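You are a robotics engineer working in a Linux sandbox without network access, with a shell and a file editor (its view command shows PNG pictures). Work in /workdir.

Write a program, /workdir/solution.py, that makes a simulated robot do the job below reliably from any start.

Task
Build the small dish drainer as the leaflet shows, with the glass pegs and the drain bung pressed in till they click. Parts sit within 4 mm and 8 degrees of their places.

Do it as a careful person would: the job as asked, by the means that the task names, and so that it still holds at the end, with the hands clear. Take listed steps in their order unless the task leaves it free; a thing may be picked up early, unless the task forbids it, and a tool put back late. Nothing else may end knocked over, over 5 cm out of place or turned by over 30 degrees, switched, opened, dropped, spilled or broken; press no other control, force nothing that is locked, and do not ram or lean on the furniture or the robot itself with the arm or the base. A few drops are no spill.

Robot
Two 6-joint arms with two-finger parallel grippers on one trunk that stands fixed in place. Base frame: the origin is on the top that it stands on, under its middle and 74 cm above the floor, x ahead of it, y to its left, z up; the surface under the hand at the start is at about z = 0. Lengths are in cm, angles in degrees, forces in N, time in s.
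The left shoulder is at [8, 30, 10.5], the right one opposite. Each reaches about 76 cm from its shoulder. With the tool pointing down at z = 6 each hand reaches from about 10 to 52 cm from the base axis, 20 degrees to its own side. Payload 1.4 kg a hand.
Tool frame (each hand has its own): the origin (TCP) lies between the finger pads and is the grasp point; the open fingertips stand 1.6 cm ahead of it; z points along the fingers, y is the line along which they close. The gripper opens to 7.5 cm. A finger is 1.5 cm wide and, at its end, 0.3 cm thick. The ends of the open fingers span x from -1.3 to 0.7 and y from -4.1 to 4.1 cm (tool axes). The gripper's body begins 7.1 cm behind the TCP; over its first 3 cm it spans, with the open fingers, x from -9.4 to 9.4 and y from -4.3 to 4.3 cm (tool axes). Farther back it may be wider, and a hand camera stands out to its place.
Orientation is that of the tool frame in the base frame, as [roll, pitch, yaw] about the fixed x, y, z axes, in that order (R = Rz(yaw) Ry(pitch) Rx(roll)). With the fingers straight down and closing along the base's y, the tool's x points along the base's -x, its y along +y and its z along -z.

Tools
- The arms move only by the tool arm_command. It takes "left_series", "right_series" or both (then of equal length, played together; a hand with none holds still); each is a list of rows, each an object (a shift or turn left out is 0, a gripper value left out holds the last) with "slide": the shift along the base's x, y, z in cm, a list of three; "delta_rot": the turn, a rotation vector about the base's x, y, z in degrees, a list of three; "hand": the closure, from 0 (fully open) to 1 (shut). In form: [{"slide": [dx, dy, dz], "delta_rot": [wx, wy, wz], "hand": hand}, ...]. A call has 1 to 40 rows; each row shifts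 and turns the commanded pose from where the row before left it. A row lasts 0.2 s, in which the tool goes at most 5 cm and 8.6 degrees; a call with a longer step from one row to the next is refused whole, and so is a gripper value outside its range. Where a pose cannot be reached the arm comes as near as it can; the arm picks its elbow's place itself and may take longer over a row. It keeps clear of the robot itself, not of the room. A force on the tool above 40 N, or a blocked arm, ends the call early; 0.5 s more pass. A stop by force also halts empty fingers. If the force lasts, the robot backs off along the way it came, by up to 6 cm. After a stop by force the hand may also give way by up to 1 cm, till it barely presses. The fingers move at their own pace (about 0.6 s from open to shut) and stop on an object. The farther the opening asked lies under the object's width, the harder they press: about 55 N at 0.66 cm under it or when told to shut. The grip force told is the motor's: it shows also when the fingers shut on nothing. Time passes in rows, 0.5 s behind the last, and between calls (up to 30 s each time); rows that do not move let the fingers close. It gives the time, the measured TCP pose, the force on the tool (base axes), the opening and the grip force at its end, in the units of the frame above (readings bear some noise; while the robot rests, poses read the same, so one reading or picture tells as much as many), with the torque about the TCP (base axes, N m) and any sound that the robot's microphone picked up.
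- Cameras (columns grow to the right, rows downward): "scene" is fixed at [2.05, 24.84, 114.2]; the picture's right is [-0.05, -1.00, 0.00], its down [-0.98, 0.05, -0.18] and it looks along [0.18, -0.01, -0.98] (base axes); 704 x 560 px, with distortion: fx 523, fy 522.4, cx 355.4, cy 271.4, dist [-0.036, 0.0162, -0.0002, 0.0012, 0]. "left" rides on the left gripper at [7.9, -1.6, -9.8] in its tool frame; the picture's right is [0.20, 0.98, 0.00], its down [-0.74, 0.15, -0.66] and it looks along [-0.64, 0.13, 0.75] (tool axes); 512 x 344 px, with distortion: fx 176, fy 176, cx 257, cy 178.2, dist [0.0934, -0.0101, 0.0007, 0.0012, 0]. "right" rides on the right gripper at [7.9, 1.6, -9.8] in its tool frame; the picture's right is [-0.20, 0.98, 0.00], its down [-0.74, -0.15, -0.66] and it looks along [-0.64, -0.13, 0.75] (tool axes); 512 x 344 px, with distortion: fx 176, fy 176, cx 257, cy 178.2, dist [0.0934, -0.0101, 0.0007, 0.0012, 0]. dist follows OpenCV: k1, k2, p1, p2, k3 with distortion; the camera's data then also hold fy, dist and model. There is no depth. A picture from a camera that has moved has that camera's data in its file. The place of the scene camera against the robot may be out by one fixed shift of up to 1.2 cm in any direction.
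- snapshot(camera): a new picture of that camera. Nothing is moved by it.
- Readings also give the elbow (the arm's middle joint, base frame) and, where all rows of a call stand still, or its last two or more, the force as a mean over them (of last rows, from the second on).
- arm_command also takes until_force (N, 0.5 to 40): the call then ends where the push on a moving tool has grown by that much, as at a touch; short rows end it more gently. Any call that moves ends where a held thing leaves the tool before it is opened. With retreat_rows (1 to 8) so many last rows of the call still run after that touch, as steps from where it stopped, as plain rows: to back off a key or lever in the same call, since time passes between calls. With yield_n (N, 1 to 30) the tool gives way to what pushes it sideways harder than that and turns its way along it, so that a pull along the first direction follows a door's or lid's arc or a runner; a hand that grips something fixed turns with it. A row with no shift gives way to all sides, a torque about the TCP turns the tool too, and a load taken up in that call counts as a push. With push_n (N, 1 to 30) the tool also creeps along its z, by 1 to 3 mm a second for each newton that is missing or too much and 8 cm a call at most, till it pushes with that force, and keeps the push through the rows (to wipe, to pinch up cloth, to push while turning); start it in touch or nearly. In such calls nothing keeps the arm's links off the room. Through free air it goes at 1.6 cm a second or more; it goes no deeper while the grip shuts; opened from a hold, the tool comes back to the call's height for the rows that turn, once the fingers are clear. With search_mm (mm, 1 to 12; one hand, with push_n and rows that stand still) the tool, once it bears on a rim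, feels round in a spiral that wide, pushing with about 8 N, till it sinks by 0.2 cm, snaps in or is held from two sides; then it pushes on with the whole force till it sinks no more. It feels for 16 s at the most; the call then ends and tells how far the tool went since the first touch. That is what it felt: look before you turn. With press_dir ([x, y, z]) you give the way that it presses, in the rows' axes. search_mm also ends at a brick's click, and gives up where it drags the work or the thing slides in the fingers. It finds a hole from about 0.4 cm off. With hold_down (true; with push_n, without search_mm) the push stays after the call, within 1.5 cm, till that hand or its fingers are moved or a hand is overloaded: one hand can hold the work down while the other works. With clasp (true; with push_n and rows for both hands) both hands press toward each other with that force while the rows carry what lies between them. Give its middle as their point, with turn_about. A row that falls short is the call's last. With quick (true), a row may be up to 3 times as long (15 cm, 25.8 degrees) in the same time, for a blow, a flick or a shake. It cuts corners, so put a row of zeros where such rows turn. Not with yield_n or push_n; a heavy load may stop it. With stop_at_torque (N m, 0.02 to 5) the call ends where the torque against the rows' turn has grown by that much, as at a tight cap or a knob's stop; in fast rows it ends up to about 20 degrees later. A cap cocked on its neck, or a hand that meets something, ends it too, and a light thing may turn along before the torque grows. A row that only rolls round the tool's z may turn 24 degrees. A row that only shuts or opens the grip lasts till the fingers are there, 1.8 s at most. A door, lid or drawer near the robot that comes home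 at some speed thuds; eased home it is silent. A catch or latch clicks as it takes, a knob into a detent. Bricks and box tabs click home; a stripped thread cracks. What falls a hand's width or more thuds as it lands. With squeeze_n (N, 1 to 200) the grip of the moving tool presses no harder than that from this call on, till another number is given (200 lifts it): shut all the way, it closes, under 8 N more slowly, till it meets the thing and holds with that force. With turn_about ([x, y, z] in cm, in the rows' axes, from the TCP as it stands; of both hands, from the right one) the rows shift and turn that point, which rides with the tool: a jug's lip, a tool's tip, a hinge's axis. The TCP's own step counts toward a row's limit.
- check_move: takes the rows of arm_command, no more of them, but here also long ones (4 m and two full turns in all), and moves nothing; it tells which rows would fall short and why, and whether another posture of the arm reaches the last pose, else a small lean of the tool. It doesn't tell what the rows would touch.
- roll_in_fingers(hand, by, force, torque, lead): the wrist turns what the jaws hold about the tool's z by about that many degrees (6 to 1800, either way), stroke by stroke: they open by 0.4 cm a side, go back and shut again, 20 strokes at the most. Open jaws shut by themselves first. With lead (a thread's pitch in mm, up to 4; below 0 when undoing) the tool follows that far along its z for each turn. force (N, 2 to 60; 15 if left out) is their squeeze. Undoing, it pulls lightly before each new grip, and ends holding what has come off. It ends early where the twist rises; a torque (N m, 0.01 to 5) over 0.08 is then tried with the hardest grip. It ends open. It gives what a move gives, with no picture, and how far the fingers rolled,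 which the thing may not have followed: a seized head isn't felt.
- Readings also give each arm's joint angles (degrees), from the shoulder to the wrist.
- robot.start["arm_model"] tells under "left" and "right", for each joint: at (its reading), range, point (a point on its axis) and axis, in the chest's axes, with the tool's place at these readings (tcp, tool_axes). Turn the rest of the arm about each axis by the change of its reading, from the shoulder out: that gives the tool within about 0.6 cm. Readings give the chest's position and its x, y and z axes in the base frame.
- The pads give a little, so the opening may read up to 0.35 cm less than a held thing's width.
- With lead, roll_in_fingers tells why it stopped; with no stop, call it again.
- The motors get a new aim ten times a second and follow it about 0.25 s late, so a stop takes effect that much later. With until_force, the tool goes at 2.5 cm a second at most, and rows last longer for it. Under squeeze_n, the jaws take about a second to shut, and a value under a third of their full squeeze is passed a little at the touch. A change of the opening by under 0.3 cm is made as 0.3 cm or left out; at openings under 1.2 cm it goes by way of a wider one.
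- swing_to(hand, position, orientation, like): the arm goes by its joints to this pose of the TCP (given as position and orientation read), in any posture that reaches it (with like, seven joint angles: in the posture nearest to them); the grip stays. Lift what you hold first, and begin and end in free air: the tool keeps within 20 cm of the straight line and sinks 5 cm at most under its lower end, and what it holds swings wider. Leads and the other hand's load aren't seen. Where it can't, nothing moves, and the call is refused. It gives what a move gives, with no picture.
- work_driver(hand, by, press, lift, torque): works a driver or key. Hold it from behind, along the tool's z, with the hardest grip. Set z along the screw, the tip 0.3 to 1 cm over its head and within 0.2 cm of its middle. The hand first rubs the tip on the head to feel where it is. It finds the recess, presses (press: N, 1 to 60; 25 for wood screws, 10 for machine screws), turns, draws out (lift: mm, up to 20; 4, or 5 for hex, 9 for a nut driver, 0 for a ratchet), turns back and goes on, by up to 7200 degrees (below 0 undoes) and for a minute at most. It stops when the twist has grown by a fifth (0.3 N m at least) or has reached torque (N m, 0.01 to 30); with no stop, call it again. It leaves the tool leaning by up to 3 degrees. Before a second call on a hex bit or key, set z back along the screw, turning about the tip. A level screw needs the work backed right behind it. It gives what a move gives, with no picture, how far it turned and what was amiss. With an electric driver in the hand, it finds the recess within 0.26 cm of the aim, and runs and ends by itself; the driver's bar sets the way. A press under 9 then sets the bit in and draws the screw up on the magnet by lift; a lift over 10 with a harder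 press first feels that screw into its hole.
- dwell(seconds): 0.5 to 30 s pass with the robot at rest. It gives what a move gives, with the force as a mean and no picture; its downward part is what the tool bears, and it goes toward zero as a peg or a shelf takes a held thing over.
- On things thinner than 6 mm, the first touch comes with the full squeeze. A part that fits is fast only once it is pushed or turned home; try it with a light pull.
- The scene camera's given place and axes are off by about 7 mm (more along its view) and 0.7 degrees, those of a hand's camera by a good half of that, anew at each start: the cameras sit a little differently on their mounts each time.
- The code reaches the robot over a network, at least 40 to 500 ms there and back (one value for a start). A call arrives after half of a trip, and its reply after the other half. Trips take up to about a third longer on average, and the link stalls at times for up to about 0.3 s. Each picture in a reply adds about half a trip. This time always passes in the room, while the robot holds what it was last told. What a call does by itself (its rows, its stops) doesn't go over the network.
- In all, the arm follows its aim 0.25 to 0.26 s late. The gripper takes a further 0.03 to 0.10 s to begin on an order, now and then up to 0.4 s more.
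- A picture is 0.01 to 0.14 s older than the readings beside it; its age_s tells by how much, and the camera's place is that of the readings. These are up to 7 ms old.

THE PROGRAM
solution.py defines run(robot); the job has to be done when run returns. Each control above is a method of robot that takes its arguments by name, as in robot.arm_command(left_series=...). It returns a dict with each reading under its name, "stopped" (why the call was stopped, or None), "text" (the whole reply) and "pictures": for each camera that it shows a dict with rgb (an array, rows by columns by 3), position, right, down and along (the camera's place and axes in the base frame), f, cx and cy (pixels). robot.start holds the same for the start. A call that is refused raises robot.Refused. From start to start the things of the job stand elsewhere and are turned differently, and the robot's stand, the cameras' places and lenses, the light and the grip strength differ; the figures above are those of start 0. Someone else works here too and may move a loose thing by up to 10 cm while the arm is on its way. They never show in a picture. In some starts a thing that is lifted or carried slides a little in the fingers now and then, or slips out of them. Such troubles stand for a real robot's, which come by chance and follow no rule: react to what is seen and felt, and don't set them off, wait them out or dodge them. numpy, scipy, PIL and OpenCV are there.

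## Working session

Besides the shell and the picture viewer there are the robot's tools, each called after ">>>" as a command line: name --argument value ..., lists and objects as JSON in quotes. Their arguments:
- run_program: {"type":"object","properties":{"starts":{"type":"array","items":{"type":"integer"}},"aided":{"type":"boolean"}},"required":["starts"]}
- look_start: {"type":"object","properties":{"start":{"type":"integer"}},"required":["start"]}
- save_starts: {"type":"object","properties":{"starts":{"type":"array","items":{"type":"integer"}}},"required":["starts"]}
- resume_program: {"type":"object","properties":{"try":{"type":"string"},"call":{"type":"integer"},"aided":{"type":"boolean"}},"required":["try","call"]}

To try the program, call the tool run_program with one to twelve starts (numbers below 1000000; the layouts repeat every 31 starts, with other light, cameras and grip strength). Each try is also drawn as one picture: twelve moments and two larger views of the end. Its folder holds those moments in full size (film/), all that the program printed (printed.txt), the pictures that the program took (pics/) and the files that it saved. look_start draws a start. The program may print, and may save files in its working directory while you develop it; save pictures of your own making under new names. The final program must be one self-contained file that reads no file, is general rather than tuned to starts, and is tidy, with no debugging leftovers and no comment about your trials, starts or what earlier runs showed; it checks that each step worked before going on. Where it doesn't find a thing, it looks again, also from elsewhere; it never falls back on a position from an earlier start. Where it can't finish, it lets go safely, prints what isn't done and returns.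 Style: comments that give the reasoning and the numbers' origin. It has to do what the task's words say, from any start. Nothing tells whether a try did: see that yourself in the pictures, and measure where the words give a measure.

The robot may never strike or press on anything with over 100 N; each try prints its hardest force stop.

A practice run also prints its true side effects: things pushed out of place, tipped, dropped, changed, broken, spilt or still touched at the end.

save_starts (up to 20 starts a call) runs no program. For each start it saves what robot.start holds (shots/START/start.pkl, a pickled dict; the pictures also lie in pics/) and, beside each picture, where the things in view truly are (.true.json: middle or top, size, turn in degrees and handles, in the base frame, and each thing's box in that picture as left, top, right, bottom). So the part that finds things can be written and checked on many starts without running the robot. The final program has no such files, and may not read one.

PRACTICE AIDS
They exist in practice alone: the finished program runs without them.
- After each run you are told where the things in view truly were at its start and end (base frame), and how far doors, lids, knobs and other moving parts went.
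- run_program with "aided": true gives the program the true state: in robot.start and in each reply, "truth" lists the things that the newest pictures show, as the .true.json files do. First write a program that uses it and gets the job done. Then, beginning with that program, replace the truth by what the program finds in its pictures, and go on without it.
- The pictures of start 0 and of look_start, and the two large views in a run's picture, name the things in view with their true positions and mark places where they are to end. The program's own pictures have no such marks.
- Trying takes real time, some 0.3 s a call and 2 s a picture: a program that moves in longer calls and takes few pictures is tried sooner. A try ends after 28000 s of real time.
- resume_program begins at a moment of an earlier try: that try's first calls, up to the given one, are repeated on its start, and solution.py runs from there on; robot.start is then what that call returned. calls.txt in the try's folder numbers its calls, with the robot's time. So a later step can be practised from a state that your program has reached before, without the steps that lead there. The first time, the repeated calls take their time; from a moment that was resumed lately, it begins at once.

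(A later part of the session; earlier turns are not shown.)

```bash
cd /workdir && cat src/8_job.py src/dev.py
```

```text
# ---------------------------------------------------------------------------------------------
# The job
# ---------------------------------------------------------------------------------------------

OVER_ALL = TALLEST + 1.5
FINGERTIP = np.array([0, 0, 1.65])

# Tool places (tray frame) and headings from which the cameras see the tray and the kit.
TRAY_VIEWS = {'left': [(0, -4, 18, 0), (-8, -2, 13, -70), (8, -3, 13, 80), (0, 8, 14, 0)],
              'right': [(16, -3, 19, 75), (12, -9, 17, 0), (16, 8, 17, 135), (4, -4, 17, 75)]}
KIT_VIEWS = [(-20, -6, 20, 70), (-16, 6, 19, 10), (16, 4, 19, -25), (30, -2, 19, -50), (21, -12, 21, -75)]


class Moved(Trouble):
    def __init__(self, thing):
        super().__init__(f'the {thing.kind.name} is not at its place')
        self.thing = thing


class Job:
    def __init__(self, robot):
        self.scene, self.arms = Scene(), [Arm(robot, 'left'), Arm(robot, 'right')]
        self.arm, self.seated = self.arms[0], []
        add = self.scene.add
        add(mast_kind, None, flat(0, 0))
        for arm in self.arms:
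            add(shoulder_kind, None, flat(*arm.shoulder[:2]))
        self.tray = add(tray_kind)
        self.rails = [add(rail_kind), add(rail_kind)]
        stand = add(hoop_stand_kind)
        self.hoops = [add(hoop_kind, stand, flat(x, 0, 90, 0.4)) for x in HOLES]
        self.cup = add(cup_kind)
        stand = add(peg_stand_kind)
        self.pegs = [add(peg_kind, stand, seat) for seat in PEG_SEATS]
        self.divider = add(divider_kind, add(divider_stand_kind), flat(0, 0, 0, 0.4))
        self.bung = add(bung_kind)

    # ----- moving about

    @property
    def held(self):
        return next((thing for thing in self.scene.things if thing.parent is self.arm), None)

    @property
    def pivot(self):
        """The lowest point that travels with the hand, in the tool frame."""
        return self.held.local[:3, 3] if self.held else FINGERTIP

    def travel(self, goal, height=OVER_ALL):
        arm = self.arm
        reply = arm.follow(arm.route(arm.chain.solve(goal, pivot=self.pivot)[0], height, self.pivot), rest=3)
        if reply['stopped']:
            raise Trouble(f"the arm was stopped on its way ({reply['stopped']})")

    def rise(self, height, **options):
        """Straight up till the lowest point is that high."""
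        arm = self.arm
        return arm.follow(arm.climb(arm.q, height, self.pivot), **options)

    def hover(self, goal):
        """Look down on where the tool is to go, from over all things and a little behind."""
        rise = OVER_ALL - carry(goal, self.pivot)[2]
        self.travel(shifted(goal, rise * (Z + 0.25 * unit(goal[:3, 0] * (1, 1, 0)))))
        return self.arm.look()

    def look_from(self, x, y, z, heading):
        place = carry(self.tray.pose, (x, y, z))
        self.travel(shifted(facing(yaw_of(self.tray.pose) + 90 + heading), place), min(z - 2, OVER_ALL))
        return self.arm.look()

    def look_at(self, point):
        way = (point - self.arm.shoulder) * (1, 1, 0)
        place = self.arm.shoulder * (1, 1, 0) + unit(way) * np.clip(norm(way) - 5, 16, 42)
        view = self.hover(shifted(facing(np.arctan2(way[1], way[0]) / RAD), place + 6 * Z))
        self.scene.note_table(view)
        return view

    def park(self):
        """Fold the arm away to its own side, well over the table."""
        side = np.sign(self.arm.shoulder[1])
        self.travel(shifted(facing(50 * side, 20 * pose(turn=50 * side * Z)[:3, :3] @ -Y),
                            self.arm.shoulder * (1, 1, 0) + (15, 18 * side, 21)), 17)

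    def use(self, arm):
        if arm is not self.arm:
            self.park()
            self.arm = arm

    # ----- finding things

    def calibrate(self, views, places):
        """Correct the working arm's figures from views of the tray; more views are appended."""
        arm, tray = self.arm, self.tray
        first = arm is self.arms[0]
        calibration = Calibration(arm, tray.pose, not first)

        def add(view):
            fit = calibration.add_tray(view, self.scene.outline(view, tray, self.groundwork))
            if first:
                tray.local = calibration.tray
            return fit.share

        for place in places:
            views.append(self.look_from(*place))
            if len(calibration.sightings) < 3:
                calibration.add_fingers(views[-1])
            add(views[-1])
        shares = [add(view) for view in views]
        say('cal', arm.side, np.array(shares), calibration.x[:6], calibration.x[12:])  #D
        if len(calibration.sightings) < 3:
            raise Trouble(f'the {arm.side} camera could not make out the base')
        arm.table = table_colour(views)
        for view in views:
            self.scene.note_table(view)

    def survey(self):
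        left, right = self.arms
        self.arm = right
        self.park()
        self.arm, tray = left, self.tray
        views = [left.look()]
        self.travel(shifted(facing(0), (21, 24, 19)))
        views.append(left.look())
        left.table = table_colour(views)
        tray.local = next(candidates(views, tray_kind.patches, 180, np.array([28, 22, 0]), 25, []))
        if yaw_of(tray.local) > 0:
            tray.local = tray.local @ flat(0, 0, 180)
        self.calibrate(views, TRAY_VIEWS['left'] + KIT_VIEWS)
        for thing in self.scene.things:
            if thing.local is None:
                found = self.scene.find(views, thing, tray.pose[:3, 3], 50)
                say(thing.kind.name, found and (thing.pose[:2, 3], round(yaw_of(thing.pose))), end='; ')  #D
        say()  #D

    def search(self, thing):
        """Look for a thing round its last place, and then over the whole table."""
        say(' SEARCH', thing.kind.name)  #D
        TAG[0] = f'search {thing.kind.name}'  #D
        views, middle = [], self.tray.pose[:3, 3]
        if thing.local is not None:
            centre = thing.pose[:3, 3]
            for aside in (0 * X, 9 * Y, -9 * Y, -9 * X):
                views.append(self.look_at(centre + aside))
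                if self.scene.find(views, thing, centre, 13):
                    return
        for x, y in ((0, -30), (0, -42), (-14, -32), (12, -32), (17, -15), (17, 15), (0, 32)):
            views.append(self.look_at(middle + (x, y, 0)))
            if self.scene.find(views[-3:], thing, middle + (x, y, 0), 22):
                return
        raise Trouble(f'the {thing.kind.name} was not found')

    @property
    def groundwork(self):
        return [self.tray] + [rail for rail in self.rails if rail.parent is self.tray]

    def sight(self, view, thing, shift, turn, members=None):
        """Take a loose thing's place from this picture, which is what counts for a hand this near."""
        fit = self.scene.fit(view, thing, shift, turn, members)
        if fit.share < SURE and shift > 0.3:
            if self.scene.find([view], thing, thing.pose[:3, 3], 11, max(GOOD, fit.share + 0.1)):
                say(' REFOUND from %.2f' % fit.share, end='')  #D
                raise Moved(thing)
        say(' v%d %s %.2f %d' % (view.n, thing.kind.name, fit.share, fit.count), fit.step, end='')  #D
        if fit.share < GOOD:
            raise Moved(thing)
        thing.local = fit.level
        return fit.seen

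    def sight_site(self, view, part, slack=1):
        """The tray's pose as the parts that form this part's seat show it."""
        tray = self.sight(view, self.tray, 0.2 * slack, 0.5 * slack, self.groundwork)
        site = {hoop_kind: self.rails, divider_kind: [self.cup]}.get(part.kind)
        if site:
            fit = Fit(view, self.scene.outline(view, self.tray, site), inv(view.camera) @ tray,
                      spread((0.12, 0.12, 0.03), (0.05, 0.05, 0.7), inv(self.tray.pose) @ site[0].pose))
            say(' site %.2f %d' % (fit.share, fit.count), fit.step, end='')  #D
            if fit.share > GOOD:
                return view.camera @ fit.pose
        return tray

    def sight_held(self, view, part):
        """The part's pose in the hand."""
        tool, guess = inv(part.local), inv(view.arm.mount) @ part.local
        rows, spin = self.scene.outline(view, part), part.kind.repeat > 1
        kept = Fit(view, rows, guess, spread(0.05, (0.3, 0.3, 0.3 * spin + 0.01), tool))
        slid = Fit(view, rows, guess, spread((0.4, 0.05, 0.4), (2, 5, 0.8), tool))
        say(' held %.2f %d' % (kept.share, kept.count), kept.step, 'slid %.2f' % slid.share, slid.step, end='')  #D
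        if slid.share > max(0.75, kept.share + 0.2):
            say(' SLID', end='')  #D
            part.local = view.arm.mount @ slid.pose
            return part.local
        return view.arm.mount @ kept.pose

    # ----- taking and seating

    def choose(self, part, seat):
        """Settle on the arm, the grip and the way round in which the part goes in."""
        while True:
            arms = sorted((3 * (arm is not self.arm) + 3 * (arm.table is None), k)
                          for k, arm in enumerate(self.arms))
            arm, grip, goal = plan(self.scene, [(cost, self.arms[k]) for cost, k in arms],
                                   part, self.tray.pose @ seat)
            self.use(arm)
            if arm.table is not None:
                return grip, inv(self.tray.pose) @ goal
            self.calibrate([], TRAY_VIEWS[arm.side])

    def take(self, part, grip):
        arm, how, root = self.arm, HANDLING[part.kind], part.root
        aim = inv(root.pose) @ part.pose @ grip
        TAG[0] = f'hover {part.kind.name}'  #D
        self.sight(self.hover(root.pose @ aim), root, 0.5, 3)
        arm.grip(how.opening)
        above = (part.kind.top + 1 - carry(grip, FINGERTIP)[2]) * Z
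        self.travel(shifted(root.pose @ aim, above + Z))
        TAG[0] = f'near {part.kind.name}'  #D
        for _ in range(3):
            before = root.pose @ aim
            goal = self.sight(arm.look(), root, 0.25, 1.5) @ aim
            arm.land(shifted(goal, above), [FINGERTIP], 0.15, tries=3)
            if norm((goal - before)[:3, 3]) < 0.4:
                break
        if arm.move(goal, step=0.5, until_force=14)['stopped']:
            raise Trouble('the fingers met something on their way down')
        arm.grip(0)
        if abs(arm.opening + 0.1 - how.width) > 0.3:
            raise Trouble(f'the fingers shut to {arm.opening} cm on the {part.kind.name}')
        TAG[0] = f'shut {part.kind.name}'  #D
        view = arm.look()
        say()  #D
        seen = self.sight(view, root, 0.15, 1)
        part.parent, part.local = arm, inv(arm.pose) @ seen @ inv(root.pose) @ part.pose
        say(' shut', arm.opening, motion(part.local @ grip), 'axis', arm.pose[:3, 2], 'x', arm.pose[:3, 0], arm.q)  #D
        arm.move(shifted(arm.pose, how.lift * Z), self.pivot, step=0.5)
        TAG[0] = f'lifted {part.kind.name}'  #D
        self.sight_held(arm.look(), part)
        say(arm.opening, arm.force)  #D

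    def gauge(self, part, seat):
        """The tool pose at which the held part is in its seat, from a new picture of both."""
        view = self.arm.look()
        place, local = self.sight_site(view, part) @ seat, self.sight_held(view, part)
        say(' off', motion(inv(place) @ self.arm.pose @ local))  #D
        return place @ inv(local)

    def height(self, goal):
        return (carry(self.arm.pose, self.pivot) - carry(goal, self.pivot))[2]

    def align(self, part, seat):
        """Bring the part just over its seat."""
        arm, how = self.arm, HANDLING[part.kind]
        TAG[0] = f'align {part.kind.name}'  #D
        goal = self.gauge(part, seat)
        arm.land(shifted(goal, (how.entry + 0.6) * Z), carry(part.local, part.kind.feet), 0.15, tries=2)
        goal = self.gauge(part, seat)
        arm.land(shifted(goal, (how.entry + 0.4) * Z), carry(part.local, part.kind.feet), how.play)
        return goal

    def lower(self, goal):
        """Sink toward `goal` till something is touched; the height that is left."""
        self.arm.move(shifted(goal, -0.2 * Z), self.pivot, step=0.25, until_force=6)
        say(' DOWN', motion(inv(goal @ self.held.local) @ self.arm.pose @ self.held.local))  #D
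        return self.height(goal)

    def insert(self, part, seat):
        arm, how = self.arm, HANDLING[part.kind]
        TAG[0] = f'over {part.kind.name}'  #D
        view = self.hover(self.tray.pose @ seat @ inv(part.local))
        self.sight_site(view, part, 3)
        self.sight_held(view, part)
        say()  #D
        self.travel(shifted(self.tray.pose @ seat, (how.entry + 2) * Z) @ inv(part.local))
        for attempt in range(6):
            goal = self.align(part, seat)
            VERBOSE[0] = True  #D
            arm.heard = []
            if self.lower(goal) > how.inside and attempt % 2:
                arm.push(8, search_mm=4)
                if 1 < self.height(goal) < how.inside:
                    self.lower(goal)
            if self.height(goal) < how.inside and self.press(how, goal):
                return
            VERBOSE[0] = False  #D
            say(' AGAIN')  #D
            arm.move(shifted(arm.pose, (how.entry + 1.5 - self.height(goal)) * Z), self.pivot, step=0.5)
        raise Trouble(f'the {part.kind.name} did not go into its seat')

    def press(self, how, goal):
        """Push a part home that has entered its seat, and take the load off again."""
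        def home():
            return self.arm.heard if how.clicks else self.height(goal) < 0.2

        forces = [how.press, how.press + 2]
        while forces and not home():
            self.arm.push(forces.pop(0))
            self.arm.push(1)
        return home()

    def release(self, part, seat):
        arm = self.arm
        arm.grip(HANDLING[part.kind].opening)
        VERBOSE[0] = False  #D
        part.parent, part.local = self.tray, seat
        self.rise(seat[2, 3] + part.kind.top + 1.5, step=1)
        TAG[0] = f'placed {part.kind.name}'  #D
        view = arm.look()
        tray = self.sight(view, self.tray, 0.3, 1, self.groundwork)
        fit = Fit(view, self.scene.outline(view, part), inv(view.camera) @ tray @ seat, spread(0.2, 1))
        say(' placed %.2f %d' % (fit.share, fit.count), fit.step)  #D

    def install(self, part, seat):
        lost = part.root if part.root.local is None else None
        for attempt in range(4):
            try:
                say('==', part.kind.name, attempt, CALLS[0])  #D
                if lost:
                    self.search(lost)
                    lost = None
                if self.held is None:
                    grip, seat = self.choose(part, seat)
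                    self.take(part, grip)
                self.insert(part, seat)
                self.release(part, seat)
                self.seated.append(part)
                return
            except Trouble as trouble:
                say('\nTROUBLE', trouble)  #D
                VERBOSE[0] = False  #D
                print(f'{part.kind.name}: {trouble}')
                lost = trouble.thing if isinstance(trouble, Moved) else None
                if self.held is None:
                    self.arm.grip(max(self.arm.opening, HANDLING[part.kind].opening))
                self.rise(OVER_ALL, step=1)
        raise Trouble(f'the {part.kind.name} could not be put in')

    def build(self):
        self.survey()

        def pick(parts, way):
            """The part not yet seated that stands farthest in this direction."""
            return max((part for part in parts if part not in self.seated),
                       key=lambda part: -99 if part.root.local is None else part.pose[:3, 3] @ way)

        for y in (9, 0):
            self.install(pick(self.rails, Y), flat(-4.5, y, 0, FLOOR))
        for x in HOLES:
            self.install(pick(self.hoops, X), flat(x - 4.5, 4.5, 90, FLOOR))
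        self.install(self.cup, flat(*FRAME[:2], 0, FLOOR))
        self.install(self.divider, flat(*FRAME[:2], 0, FLOOR + 0.4))
        for x, y, _ in SOCKETS:
            self.install(pick(self.pegs, -X), flat(x, y, 0, FLOOR))
        self.install(self.bung, flat(*RING[:2], 0, FLOOR))


def run(robot):
    robot = Counted(robot)  #D
    job = Job(robot)
    try:
        job.build()
        job.park()
    except Trouble as trouble:
        print(trouble)
    finally:  #D
        save_log(robot)  #D

# ---- development hooks (not part of the final program)
import pickle, os
np.set_printoptions(precision=2, suppress=True, linewidth=200)
_say = open('say.txt', 'w')
def say(*a, **k): print(*a, **k, file=_say, flush=True)
LOG = []
TAG = ['']
TRUTH = [None]
_view_init = View.__init__
def _logged_view(self, picture, arm):
    _view_init(self, picture, arm)
    self.n = len(LOG)
    LOG.append(dict(pic=dict(picture, rgb=picture['rgb'][:250].copy()) if 0 else picture, side=arm.side, q=self.q, opening=arm.opening, tag=TAG[0], offsets=arm.chain.offsets.copy(),
                    stand=arm.chain.stand.copy(), mount=arm.mount.copy(), fits=[], truth=TRUTH[0], call=CALLS[0]))
View.__init__ = _logged_view
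_fit_init = Fit.__init__
def _logged_fit(self, view, outline, guess, doubt):
    _fit_init(self, view, outline, guess, doubt)
    if hasattr(view, 'n'): LOG[view.n]['fits'].append(dict(rows=outline, guess=guess, doubt=doubt, pose=self.pose, share=self.share, count=self.count))
Fit.__init__ = _logged_fit
_send = Arm.send
def _logged_send(self, rows, **o):
    r = _send(self, rows, **o)
    extra = [l for l in r['text'].split('\n') if not l.startswith(('left_', 'right_', 'chest', 't:', 'left joints', 'right joints'))]
    T = self.pose
    extra += [f'{k}={v}' for k, v in r.items() if not k.startswith(('left', 'right', 'chest')) and not k.startswith('the left tool went') and k not in ('t', 'text', 'stopped', 'pictures', 'truth')]
    if VERBOSE[0] or extra or r['stopped']:
        say(' >%d t%.0f %s p' % (CALLS[0], r['t'], self.side[0]), T[:3, 3], 'z', T[:3, 2], 'F', self.force, 'op', self.opening, o or '', (r['stopped'] or '').split(';')[0], [e for e in extra if not e.startswith('stopped')] or '')
    return r
Arm.send = _logged_send
VERBOSE = [False]
CALLS = [0]
class Counted:
    def __init__(s, r): s.r = r; s.start = r.start; s.Refused = r.Refused; s.truth = {}
    def __getattr__(s, k):
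        f = getattr(s.r, k)
        def g(**a):
            CALLS[0] += 1
            r = f(**a)
            if k == 'snapshot': TRUTH[0] = r.get('truth')
            return r
        return g
def save_log(robot):
    pickle.dump(dict(start={k: v for k, v in robot.start.items()}, log=LOG), open('log.pkl', 'wb'))
```

```bash
cd /workdir && cat dv.py dig.py sayv.sh t.sh build.sh sub.py; ls runs; ls runs/016* | head -40
```

```text
# offline helpers on top of the program's own classes
import pickle,glob,sys
import numpy as np,cv2
np.set_printoptions(precision=2,suppress=True,linewidth=200)
for f in sorted(glob.glob('/workdir/src/[1-9]_*.py')): exec(compile(open(f).read(),f,'exec'))
from mont import mont
def draw(view,items,s=3,crop=True,size=460,gamma=.7,rgb=None):
    im=(255*((view.rgb if rgb is None else rgb)[:,:,::-1].clip(0,255)/255.)**gamma).astype(np.uint8);U=[]
    for o,T in items:
        at,n,seen,J=view.trace(getattr(o,'rows',o),T);U.append(at[seen])
    A=np.vstack(U+[np.zeros((0,2))])
    if crop is True and len(A):
        lo=A.min(0)-8;hi=A.max(0)+8;c=(lo+hi)/2;s=size/max(hi-lo);W=H=size
    elif crop and crop is not True:
        c=np.array(crop[:2]);s=size/crop[2];W=H=size
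    else: c=np.array([256,125]);W,H=int(512*s),int(250*s)
    M=np.array([[s,0,W/2-c[0]*s],[0,s,H/2-c[1]*s]]);im=cv2.warpAffine(im,M,(W,H),flags=cv2.INTER_CUBIC)
    for u,col in zip(U,[(0,0,255),(0,255,255),(255,0,255),(255,255,0)]*9):
        for p in u@M[:,:2].T+M[:,2]: cv2.circle(im,(int(p[0]*16),int(p[1]*16)),13,col,-1,cv2.LINE_AA,4)
    return im
def label(im,t): cv2.putText(im,str(t),(4,16),0,.55,(0,255,255),1,cv2.LINE_AA);return im
def page(ims,cols=4,name='m'): mont(ims,f'/workdir/v/{name}.png',cols,1,False,1)
class Fake:
    def __init__(s,start): s.start=start
def load(run,calibrated=False):
    d=pickle.load(open(f'/workdir/runs/{run}/log.pkl','rb'));r=Fake(d['start']);arms={s:Arm(r,s) for s in('left','right')}
    def view(i,cal=calibrated):
        e=d['log'][i];a=arms[e['side']];a.q=e['q'];a.opening=e['opening']
        if cal: a.chain.offsets=e['offsets'];a.chain.stand=e['stand'];a.mount=e['mount']
        v=View(e['pic'],a);v.e=e;v.raw=e['pic']['rgb'];return v
    return r,arms,view,d['log']
def truth(s):
    import json
    o={}
    for f in glob.glob(f'/workdir/shots/{s%31}/pics/*.true.json'):
        for t in json.load(open(f))['things']:
            if t['centre'] not in [u['centre'] for u in o.get(t['name'],[])]: o.setdefault(t['name'],[]).append(t)
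    return o
def fits(run,ids,crop=None,size=460,cols=4,which=None,gamma=.7,bare=False):
    r,arms,view,L=load(run,True);o=[]
    for i in ids:
        v=view(i);F=v.e['fits'];F=F if which is None else [F[k] for k in which if -len(F)<=k<len(F)]
        o.append(label(draw(v,[] if bare else [(f['rows'],f['pose']) for f in F],size/512,crop or False,size,gamma,v.raw),f"{i} {v.e['tag']}"))
    page(o,cols)
def shapefit(obs,make,p0,sd,iters=6,quiet=False):
    """obs: list of (view, T_cam_from_obj guess, doubt 6x6, keep(rows)->mask or None); make(p)->rows. Per-view pose + shared shape."""
    p0=np.array(p0,float);p=p0.copy();sd=np.array(sd,float);n=len(p);xs=[np.zeros(6) for _ in obs]
    for it in range(iters):
        reach=4 if it<2 else 3 if it<4 else 2
        rows=make(p);D=[]
        for k in range(n):
            q=p.copy();q[k]+=1e-4;D.append(make(q))
        N=n+6*len(obs);H=np.zeros((N,N));g=np.zeros(N);H[:n,:n]=np.diag(sd**-2.);g[:n]=-(p-p0)/sd**2;sh=[]
        for i,(v,G,C,keep) in enumerate(obs):
            T=G@pose(*xs[i].reshape(2,3));at,nr,seen,J=v.trace(rows,T)
            if keep is not None: seen&=keep(rows)
            Jp=np.stack([((v.trace(d,T)[0]-at)*nr).sum(1)/1e-4 if len(d)==len(rows) else 0*at[:,0] for d in D],1)[seen]
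            steps,st=v.contrast(at[seen],nr[seen],rows[seen,KIND],reach)
            l,m,r=st[:,:-2],st[:,1:-1],st[:,2:];pk=(m>l)&(m>=r)&(m>.5);me=pk*np.sqrt(np.maximum(m,0))*np.exp(-(steps[1:-1]/reach)**2)
            k=np.arange(len(m)),me.argmax(1);l,m,r=l[k],m[k],r[k];off=steps[1:-1][k[1]]+(r-l)/np.maximum(8*m-4*(l+r),1e-6)
            w=pk[k]*np.clip(m/2,0,1)/(1+(3*off/reach)**2)/.5
            A=np.zeros((len(off),N));A[:,:n]=Jp;sl=slice(n+6*i,n+6*i+6);A[:,sl]=J[seen];Ci=inv(C+1e-9*np.eye(6))
            H+=A.T*w@A;g+=A.T@(w*off);H[sl,sl]+=Ci;g[sl]-=Ci@xs[i];sh.append(np.mean((w>.3)&(abs(off)<1)))
        d=np.linalg.solve(H,g);p+=d[:n]
        for i in range(len(obs)):xs[i]=xs[i]+d[n+6*i:n+6*i+6]
    if not quiet:
        with np.printoptions(precision=3): print('p',p,'\nsd',np.sqrt(np.diag(inv(H))[:n]))
        print('share',np.array(sh))
    return p,[G@pose(*x.reshape(2,3)) for (v,G,C,k),x in zip(obs,xs)]
def rect(e,c,half,kind,wall,corner,n,radius=0):
    for s in(-1,1):
        a,b=half
        e.add(c+np.c_[np.linspace(corner-a,a-corner,n[0]),np.full(n[0],s*b),np.zeros(n[0])],-s*X,kind,face=wall*s*Y,radius=radius)
        e.add(c+np.c_[np.full(n[1],s*a),np.linspace(corner-b,b-corner,n[1]),np.zeros(n[1])],s*Y,kind,face=wall*s*X,radius=radius)
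def seg(e,a,b,n,kind,**m):
    a,b=np.array(a,float),np.array(b,float);e.add(a+(np.arange(n)[:,None]+.5)/n*(b-a),unit(b-a),kind,**m)
def named(P,f): return lambda p:f(type('G',(),dict(zip(P,p))))
def run_fit(obs,P,SD,f,iters=8):
    mk=named(P,f);p,Ts=shapefit(obs,mk,list(P.values()),[SD.get(k,.3) for k in P],iters)
    print(' '.join('%s %.2f'%(k,x) for k,x in zip(P,p)));return mk(p),Ts
#!/usr/bin/env python3
import sys,re,subprocess,glob
for run in sum((sorted(glob.glob('/workdir/runs/'+a+('*' if '_' not in a else ''))) for a in sys.argv[1:]),[]):
    run=run.split('/')[-1]
    t=subprocess.run(['/workdir/sayv.sh',run],capture_output=True,text=True).stdout
    print('#',run);clean=[]
    for blk in t.split('== ')[1:]:
        name=blk.split('\n')[0];ev=[]
        v=re.search(r' v(\d+) ',blk)
        for m in re.finditer(r'SLID|AGAIN|SEARCH \w+|REFOUND|TROUBLE [^\n]*|search_mm|left the[^\n\[]*|leaves[^\n\[]*|slip[^\n\[]*|heard=\w+|placed (\S+) (\d+) (\[[^\]]*\])|NOTE [^\n]*|cal \w+',blk):
            s=m.group(0)
            if s.startswith('placed'):
                if float(m.group(1))>=.7: continue
                s='placed %s/%s'%(m.group(1),m.group(2))
            if s=='heard=snap':continue
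            ev.append({'SLID':'S','AGAIN':'A','search_mm':'~'}.get(s,' <'+s.replace('TROUBLE ','!')[:70]+'> '))
        if ev: print('  ',name,'v'+(v.group(1) if v else ''),''.join(ev))
        else: clean.append(name.split()[0][0])
    print('   clean:',''.join(clean))
#!/bin/bash
# compact view of a run's say.txt
sed 's/\[ */[/g; s/ *\]/]/g; s/  */ /g; s/\([[ -]\)0\./\1./g; s/-\.\([] ]\)/0\1/g; s/; the commanded pose now lies.*//' /workdir/runs/$1/say.txt
#!/bin/bash
# runs stdin as a dev script with dv loaded
cd /workdir; rm -f v/m.png; (echo "from dv import *"; cat) > t_.py; python3 t_.py
#!/bin/bash
# build.sh [extra dev files...]: concatenates the sources into solution.py
cd /workdir; cat src/[1-9]_*.py "$@" > solution.py; python3 -m py_compile solution.py && wc -l solution.py
def sub(f,a,b,n=1):
    import glob
    f=glob.glob(f'/workdir/src/{f}_*.py')[0] if isinstance(f,int) else f
    s=open(f).read(); assert a in s,(f,a); assert n==0 or s.count(a)==n,(f,a,s.count(a)); open(f,'w').write(s.replace(a,b))
def between(f,a,b,new):
    import glob
    f=glob.glob(f'/workdir/src/{f}_*.py')[0] if isinstance(f,int) else f
    s=open(f).read(); i=s.index(a); j=s.index(b,i+1) if b else len(s); open(f,'w').write(s[:i]+new+s[j:])
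002_start1
004_start0
005_start1
006_start1
007_start1
008_start1
009_start0
009_start1
009_start12
009_start16
009_start17
009_start19
009_start20
009_start23
009_start26
009_start5
010_start1
011_start1
012_start1
012_start4
013_start1
014_start1
015_start1
015_start5
016_start0
016_start1
016_start12
016_start16
016_start2
016_start26
016_start3
016_start30
016_start4
016_start6
016_start7
016_start8
runs/016_start0:
calls.txt
film
film.png
log.pkl
pics
printed.txt
say.txt
solution.py

runs/016_start1:
calls.txt
film
film.png
log.pkl
pics
printed.txt
say.txt
solution.py

runs/016_start12:
calls.txt
film
film.png
log.pkl
pics
printed.txt
say.txt
solution.py

runs/016_start16:
calls.txt
film
film.png
log.pkl
pics
printed.txt
say.txt
solution.py
```

```bash
cd /workdir && ./dig.py 016; for s in 0 1 2 6 7; do cat runs/016_start$s/printed.txt | head -20; done
```

```text
# 016_start0
   rail 0 47 v19 A
   hoop 0 114 v39 S
   hoop 0 170 v55 A~AA <placed .38/73> 
   hoop 0 251 v77 A~
   hoop 0 287 v87 A
   cup 0 323 v97 A~
   divider 0 357 v107 A~
   bung 0 494 v149  <!the bung is not at its place> 
   bung 1 501 v152  <SEARCH bung> 
   clean: rhhhpppp
# 016_start1
   rail 0 48 v19 A~
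   hoop 0 138 v45 A
   divider 0 292 v95 A~
   clean: rhhhhhhcppppb
# 016_start12
   rail 0 49 v19 A~AA~
   hoop 0 107 v33 A~
   hoop 0 140 v43 AS
   hoop 0 268 v85  <placed .69/71> 
   cup 0 293 v93 A
   divider 0 326 v103 A~AA~AA~A <!the divider did not go into its seat> 
   divider 1 393 v120 A~AA~AA
   peg 0 501 v152 SA~AA~AA~A <!the peg did not go into its seat> 
   peg 1 571 v169 S
   clean: rhhhhpppb
# 016_start16
   hoop 0 74 v27 AS~ASA
   hoop 0 128 v41 S
   hoop 0 179 v57 AS
   hoop 0 209 v67 A~AS
   cup 0 299 v95  <!the cup is not at its place> 
   cup 1 312 v99  <SEARCH cup>  <!the cup is not at its place> 
   cup 2 327 v103  <SEARCH cup>  <!the fingers shut to .0 cm on the cup> 
   cup 3 341 v105  <!the cup is not at its place> 
   clean: rrhhh
# 016_start2
   hoop 0 100 v35 AS~ASAS~AAS <placed .34/70> 
   hoop 0 255 v77 AS~ASAS <placed .49/68> 
   clean: rrhhhhhcdppppb
# 016_start26
   rail 0 22 v11 A~
   rail 0 57 v21 A~
   hoop 0 92 v31 A~A <placed .41/74> 
   hoop 0 148 v45 A~ASAS~ASAS~ <placed .33/64> 
   hoop 0 325 v95 A~
   divider 0 381 v117  <cal right> A~
   peg 0 426 v127 ASAAS~A <!the base is not at its place> 
   peg 1 486 v142  <SEARCH base> A <!the base is not at its place> 
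   peg 2 500 v147  <SEARCH base> ASA <!the base is not at its place> 
   peg 3 525 v154  <SEARCH base>  <!the base is not at its place> 
   clean: hhhhc
# 016_start3
   rail 0 49 v19 A~A
   hoop 0 96 v31 A~A <!the base is not at its place> 
   hoop 1 136 v42  <SEARCH base>  <!the base is not at its place> 
   hoop 2 141 v  <SEARCH base>  <!the base was not found> 
   hoop 3 164 v54  <!the base is not at its place> 
   clean: r
# 016_start30
   rail 0 46 v19 A~ASA~A
   hoop 0 112 v35  <left the tool >  <placed .21/82> 
   hoop 0 137 v43 A
   hoop 0 169 v53 A~
   hoop 0 203 v63 S
   hoop 0 228 v71 A~AS
   hoop 0 273 v83 A~AAS~ <placed .52/54> 
   hoop 0 328 v97 A~A
   cup 0 372 v109 A
   divider 0 404 v119 A
   bung 0 547 v161  <!the bung is not at its place> 
   bung 1 554 v164  <SEARCH bung>  <!the fingers shut to .0 cm on the bung> 
   clean: rppppb
# 016_start4
   rail 0 22 v11  <left the tool > ASS <!the base is not at its place> 
   rail 1 59 v22  <SEARCH base>  <!the base is not at its place> 
   rail 2 68 v25  <SEARCH base>  <!the base is not at its place> 
   rail 3 77 v28  <SEARCH base>  <!the base is not at its place> 
   clean: 
# 016_start6
   hoop 0 98 v35 S
   hoop 0 128 v43 A
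   hoop 0 185 v61 SA
   hoop 0 247 v79 AS
   clean: rrhhhcdppppb
# 016_start7
   rail 0 22 v11 A
   rail 0 58 v21 A~
   hoop 0 94 v31 A~
   hoop 0 228 v73 AS~AA <placed .37/65> 
   hoop 0 280 v87 AS~ <placed .32/68> 
   peg 0 418 v129 A
   clean: hhhhcdpppb
# 016_start8
   rail 0 48 v19 A~
   hoop 0 131 v45 A
   hoop 0 187 v63 S
   hoop 0 214 v71 A
   cup 0 272 v89  <!the cup is not at its place> 
   cup 1 279 v92  <SEARCH cup> A~
   divider 0 314 v102 AAAAAA <!the divider did not go into its seat> 
   divider 1 403 v119 AAAAAA <!the divider did not go into its seat> 
   divider 2 474 v132 AAAAAA <!the divider did not go into its seat> 
   divider 3 550 v145 A~AA~AA~A <!the divider did not go into its seat> 
   clean: rhhhh
bung: the bung is not at its place
```

```bash
cd /workdir && ./sayv.sh 016_start7 | head -c 9000
```

```text
cal left [.96 1. .99 .99 .96 .99 .99 1. .98 .91 .98] [.32 .81 -.74 1.19 -.89 1.06] [. . -.37 .04 -1.14 .59 -.43 1.48]
rail (array([43.38, 49.21]), 90); rail (array([43.48, 16.55]), 90); hoop stand (array([21.36, 61.76]), -1); cup (array([20.51, 4.5]), 81); peg stand (array([35.29, 3.66]), 73); divider stand (array([30.51, -7.17]), 82); bung (array([9.24, 4.85]), 0); 
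== rail 0 22
 v11 rail 1.00 201 [-.19 -.27 .13 -.04 .05 -.36] v12 rail 1.00 143 [-.05 -.08 .17 -.02 -.04 -.25] L0.16 L0.10
 v13 rail .97 103 [.25 -.04 .14 -.04 -.22 .13] shut 2.14 [-.3 -.03 -.04 .07 -.19 -.25] axis [0 . -1.] x [0 -1. 0] [-31.93 41.63 71.69 66.42 91.5 57.15]
 held .95 105 [0 -.01 . -.03 -.02 -.01] slid .95 [.03 .06 -.04 1.91 -.23 -.07]2.14 [.4 .6 -2.5]
 v15 base .82 197 [.12 .04 .03 .15 -.18 -.13] held .88 110 [. .01 0 .13 -.08 -.11] slid .89 [. .05 . 1.23 -.1 -.04]
 v16 base .84 129 [.05 .11 0 .11 .07 -.08] held 1.00 105 [-.02 .01 .04 .02 .07 .1] slid 1.00 [-.03 .04 .05 1.19 .17 .12] off [.06 .13 3.67 .05 -.18 1.05]
 L0.14 v17 base .81 102 [-.12 .07 -.01 -.01 .06 .12] held .99 103 [-.02 .01 .03 . .05 .07] slid 1.00 [-.02 .04 .04 1.15 .11 .09] off [-.27 -.05 2.16 -.25 .44 -.16]
 L0.23 L0.11 >44 t100 l p [34.17 35.28 4.32] z [0 0 -1.] F [-1.6 -.6 1.8] op 2.14 {'until_force': 6} stopped in row 4 (left hand): the force on the tool changed by as much as was asked 
 DOWN [-.16 .03 1.54 -.07 .11 -.01]
 AGAIN
 v18 base .86 123 [.07 .03 .06 .03 .1 -.13] held .97 102 [-.02 . .04 .01 -.04 .04] slid .98 [-.02 .04 .05 1.18 -.11 .03] off [.01 -.07 2.69 .14 -.23 -.14]
 L0.20 L0.12 v19 base .86 107 [-.09 .01 . .01 .1 .17] held .99 104 [-.02 . .04 .01 -.04 .03] slid .99 [-.02 .04 .04 1.29 -.1 .01] off [-.29 .01 2.23 -.2 -.18 -.53]
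 L0.17 L0.23 L0.15 L0.19 L0.06 >55 t123 l p [34.25 35.42 2.8] z [0 0 -1.] F [-.4 -.1 2.4] op 2.14 {'until_force': 6} stopped in row 12 (left hand): the force on the tool changed by as much as was asked 
 DOWN [0 -.05 .01 .06 .06 .]
 >56 t124 l p [34.25 35.43 2.81] z [0 0 -1.] F [-.3 .7 .3] op 3.36 
 v20 base .94 298 [0 -.03 .08 .18 .02 -.03] placed .98 133 [.01 .01 -.04 -.21 -.09 -.02]
== rail 0 58
 v21 rail 1.00 229 [-.21 -.23 .11 -.16 .01 -.29] v22 rail .99 141 [.1 -.2 .14 -.09 -.04 .34] L0.22 L0.06
 v23 rail .98 120 [-.25 -.2 .1 -.47 .27 -.55] shut 2.11 [-.08 .01 .04 -.33 -.33 .39] axis [. . -1.] x [.01 1. .] [22.66 34.1 84.15 61.41 90.52 -68.66]
 held .96 113 [0 . 0 -.17 .02 -.01] slid .97 [0 -.02 0 -1.05 -.03 .02]2.11 [.4 -.1 -1.8]
 v25 base .98 413 [-.04 -.15 -.05 .33 -.02 .19] held .92 115 [-.01 . -.01 -.15 .18 -.01] slid .92 [-.02 -.02 -.02 -.74 .34 .01]
 v26 base .95 345 [0 .24 -.05 .26 -.08 -.15] held .98 105 [0 .02 0 -.01 -.03 .11] slid .98 [0 -.01 -.01 -.79 -.01 .11] off [-.03 -.52 3.8 -.45 .26 1.16]
 L0.27 L0.06 v27 base .93 329 [-.06 .13 -.04 .16 .01 -.01] held .97 112 [. .02 0 -.08 0 .06] slid 1.00 [-.01 .04 0 .99 .15 .02] off [.13 -.02 2.17 .36 -.17 -.18]
 L0.26 L0.20 L0.13 L0.11 >82 t178 l p [24.9 33.87 4.31] z [.01 -.01 -1.] F [.9 -.1 2.2] op 2.11 {'until_force': 6} stopped in row 5 (left hand): the force on the tool changed by as much as was asked 
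 DOWN [.08 -.14 1.47 . .05 .08]
 AGAIN
 v28 base .92 333 [.1 .11 -.01 .27 -.08 -.16] held .97 105 [. .02 0 -.01 -.03 .12] slid 1.00 [-.01 .03 -.01 .76 .17 .07] off [.01 -.01 2.82 .2 .17 .05]
 L0.31 L0.08 v29 base .93 329 [-.06 .06 -.06 .12 .03 .11] held .96 109 [. .02 0 -.08 .01 .1] slid 1.00 [-.01 .04 -.01 .83 .19 .06] off [.15 -.02 2.08 .16 -.02 -.39]
 L0.18 L0.06 >90 t192 l p [24.98 34.04 4.33] z [. 0 -1.] F [-2.2 -1.6 2.5] op 2.11 {'until_force': 6} stopped in row 4 (left hand): the force on the tool changed by as much as was asked 
 DOWN [-.11 -.09 1.5 -.34 .03 .11]
 >91 t198 l p [25.18 33.97 2.83] z [. -.05 -1.] F [.1 .7 3.] op 2.11 {'push_n': 8, 'press_dir': [0, 0, -1], 'search_mm': 4} stopped in row 8 (left hand): it sank and bears again, or is held from two sides ['the left tool went since the first touch: [.16, .04, -1.48]']
 >92 t200 l p [25.18 33.97 2.83] z [. -.05 -1.] F [.4 .1 .] op 3.42 
 v30 base .95 423 [.09 .06 -.02 .1 -.08 -.23] placed 1.00 140 [-.01 . .04 .01 .11 .03]
== hoop 0 94
 v31 hoop stand .84 593 [-.22 .35 -.08 .55 .35 .2] v32 hoop stand .80 554 [-.11 .16 -.06 .39 .37 -.01] L0.30 L0.08
 v33 hoop stand .81 509 [-.06 .2 .02 .78 .34 .02] shut .48 [-.09 -.01 .02 -.43 -.52 -.08] axis [-.24 .35 -.91] x [-.11 -.94 -.33] [-44.85 33.41 67.72 73.52 116.18 39.48]
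 held .90 77 [-.09 .14 -.02 .79 .28 .12] slid .95 [-.2 .14 .18 1.42 -.07 .29]0.48 [-1.2 -2. -1.7]
 v35 base .99 383 [.01 .09 .02 .25 .07 -.03] site .99 339 [-.01 -.01 .01 . . -.01] held .61 75 [-.01 .12 .01 .39 .03 .14] slid .71 [-.05 .24 -.04 1.64 -.54 .04]
 v36 base 1.00 306 [-.16 .2 .05 .31 .05 .05] site 1.00 265 [0 0 . .01 .01 -.01] held .73 77 [-.06 .14 -.04 .62 .15 .06] slid .82 [.07 .21 -.26 .93 -.87 -.12] off [-.06 .01 3.77 .58 .21 -1.48]
 L0.20 L0.13 v37 base 1.00 305 [-.14 .14 .05 .32 -.04 .23] site 1.00 266 [0 0 . .01 . 0] held .69 77 [-.03 .13 -.01 .46 .05 .17] slid .82 [-.11 .17 -.24 .75 1.37 .31] off [.1 -.21 2.41 . -.32 .54]
 L0.11 L0.02 >116 t243 l p [29.76 46.26 11.81] z [.35 .23 -.91] F [-.9 -1. -1.6] op .48 {'until_force': 6} stopped in row 6 (left hand): the force on the tool changed by as much as was asked 
 DOWN [.03 .26 1.48 .46 -.23 .07]
 AGAIN
 v38 base 1.00 293 [-.05 .16 .01 .6 .13 .17] site 1.00 254 [0 0 . .02 .01 0] held .91 77 [-.03 -.03 -.03 -.03 .06 .16] slid .91 [-.01 -.02 -.09 -.14 -.05 .25] off [.25 .11 3.2 -.33 -.13 -.16]
 L0.29 L0.10 v39 base 1.00 311 [-.05 .2 .02 .51 .1 .04] site 1.00 271 [0 0 . .02 .01 .] held .83 77 [-.05 -.02 -.03 .07 .08 .17] slid .87 [-.04 -.03 .02 .09 -.81 .3] off [-.09 .02 2.49 .19 -.04 .11]
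 L0.08 L0.06 >124 t256 l p [29.71 46.28 11.79] z [.35 .24 -.91] F [-1.2 -1.1 -2.6] op .48 {'until_force': 6} stopped in row 6 (left hand): the force on the tool changed by as much as was asked 
 DOWN [-.03 .22 1.42 .47 -.14 .09]
 >125 t275 l p [29.83 46.35 9.79] z [.39 .27 -.88] F [.4 .7 8.6] op .48 {'push_n': 8, 'press_dir': [0, 0, -1], 'search_mm': 4} ['the left tool went since the first touch: [.0, .07, -.11]']
 >126 t276 l p [29. 45.59 9.08] z [.35 .24 -.91] F [-2. -.3 -.5] op 2.18 
 v40 base 1.00 323 [.06 .19 -.01 .26 .21 .09] placed .72 80 [.04 . .03 .32 .04 .29]
== hoop 0 128
 v41 hoop stand .81 466 [-.05 .12 -.18 .07 -.11 .04] v42 hoop stand .82 453 [-.1 .01 .02 .39 .41 .01] L0.27 L0.06
 v43 hoop stand .72 420 [.06 .15 -.05 .5 -.11 -.06] shut .48 [-.12 .05 .12 .27 -.04 .19] axis [-.39 .36 -.85] x [-.16 -.93 -.32] [-45.14 34.65 67.98 78.81 123.66 39.46]
 held .83 81 [-.04 .05 . .54 .3 .13] slid .88 [-.18 .02 .29 1.51 -.36 .57]0.48 [-3.4 -3.1 -1.9]
 v45 base 1.00 318 [-.04 .02 -.02 .18 .11 -.3] site 1.00 278 [0 . 0 . . -.01] held .62 81 [.02 .08 .01 .43 . .12] slid .65 [-.06 .11 .19 1.44 -.39 .34]
 v46 base 1.00 289 [-.17 .17 . .43 .14 .32] site 1.00 251 [. . -.01 .01 . .] held .83 81 [.02 .06 -.01 .48 -.01 .09] slid .88 [.03 .09 .02 1.12 -.56 .16] off [-.04 -.31 3.68 .26 .63 -1.39]
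 L0.35 L0.06 v47 base 1.00 290 [-.07 .16 -.01 .35 .16 .04] site 1.00 249 [0 . 0 .01 .01 0] held .79 81 [. .04 -.02 .31 .09 .12] slid .87 [-.23 -.08 -.28 -.77 2.11 .55] off [-.11 -.07 2.4 -.24 -.08 .17]
 L0.17 L0.03 >150 t323 l p [29.63 42.56 10.2] z [.36 .39 -.85] F [1.5 -.4 1.] op .48 {'until_force': 6} 
 DOWN [.04 -.03 -.13 -.28 -.06 -.14]
 >151 t324 l p [29.74 42.52 10.16] z [.36 .39 -.85] F [-.5 .6 .6] op 2.18 
 v48 base 1.00 264 [.01 .1 .03 .35 .17 -.14] placed .84 70 [-.03 -.03 -.15 .44 .46 .22]
== hoop 0 153
 v49 hoop stand .91 459 [.01 .09 -.07 .69 .3 -.03] v50 hoop stand .91 437 [-.2 .26 -.08 .56 .27 .09] L0.18 L0.18 L0.12
 v51 hoop stand .78 393 [-.03 .29 -.07 .71 -.41 -.27] shut .48 [-.2 -.12 -.02 .71 -.27 -.15] axis [-.26 .19 -.95] x [-.07 -.98 -.18] [-54.7 29.29 73.78 76.2 110.27 31.98]
 held .87 77 [-.02 -.02 . -.26 -.13 -.03] slid .90 [.05 -.01 -.15 -.23 -1.01 -.04]0.48 [-1.5 -3. -1.3]
 v53 base 1.00 484 [.03 -.03 -.08 .15 .25 -.01] site 1.00 408 [.01 -.01 .01 . . -.02] held .82 77 [-.06 0 . -.12 .06 -.17] slid .82 [-.05 -.04 .09 -.1 -.83 -.01]
 v54 base 1.00 433 [-.2 .17 -.02 .26 .27 .27] site 1.00 388 [. . 0 .01 .01 0] held .82 77 [.03 .02 .01 -.19 -.19 .13] slid .87 [-.05 -.07 .05 -.55 -.71 .48] off [-.22 -.09 3.54 -.39 .54 -1.41]
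 L0.09 v55 base 1.00 405 [-.17 .14 -.03 .38 .27 .11] site 1.00 357 [. . -.01 .01 .01 .] held .79 77 [-.01 -.02 0 -.31 -.07 .1] slid .83 [-.11 -.14 -.1 -1.18 -.13 .24] off [-.08 -.09 2.51 -.16 .25 .86]
 L0.11 L0.05 >175 t370 l p [29.58 39.36 10.22] z [.19 .27 -.94] F [. .4 .6] op .48 {'until_force': 6} 
 DOWN [.13 .05 -.07 .02 -.31 -.06]
 >176 t371 l p [29.58 39.31 10.14] z [.18 .27 -.94] F [-.5 .1 -1.] op 2.18 
 v56 base 1.00 381 [-.04 .15 .03 .21 .21 -.27] placed .81 69 [-.01 . .09 .27 .44 .07]
== hoop 0 178
 v57 hoop stand .91 387 [-.03 .17 -.08 .7 .32 .35] v58 hoop stand .93 351 [-.1 .32 -.08 .62 .31 -.03] L0.22 L0.04
 v59 hoop stand .86 331 [-.06 .31 -.02 .69 -.03 -.16] shut .48 [-.09 -.1 -.03 .01 -.08 -.08] axis [-.25 .1
```

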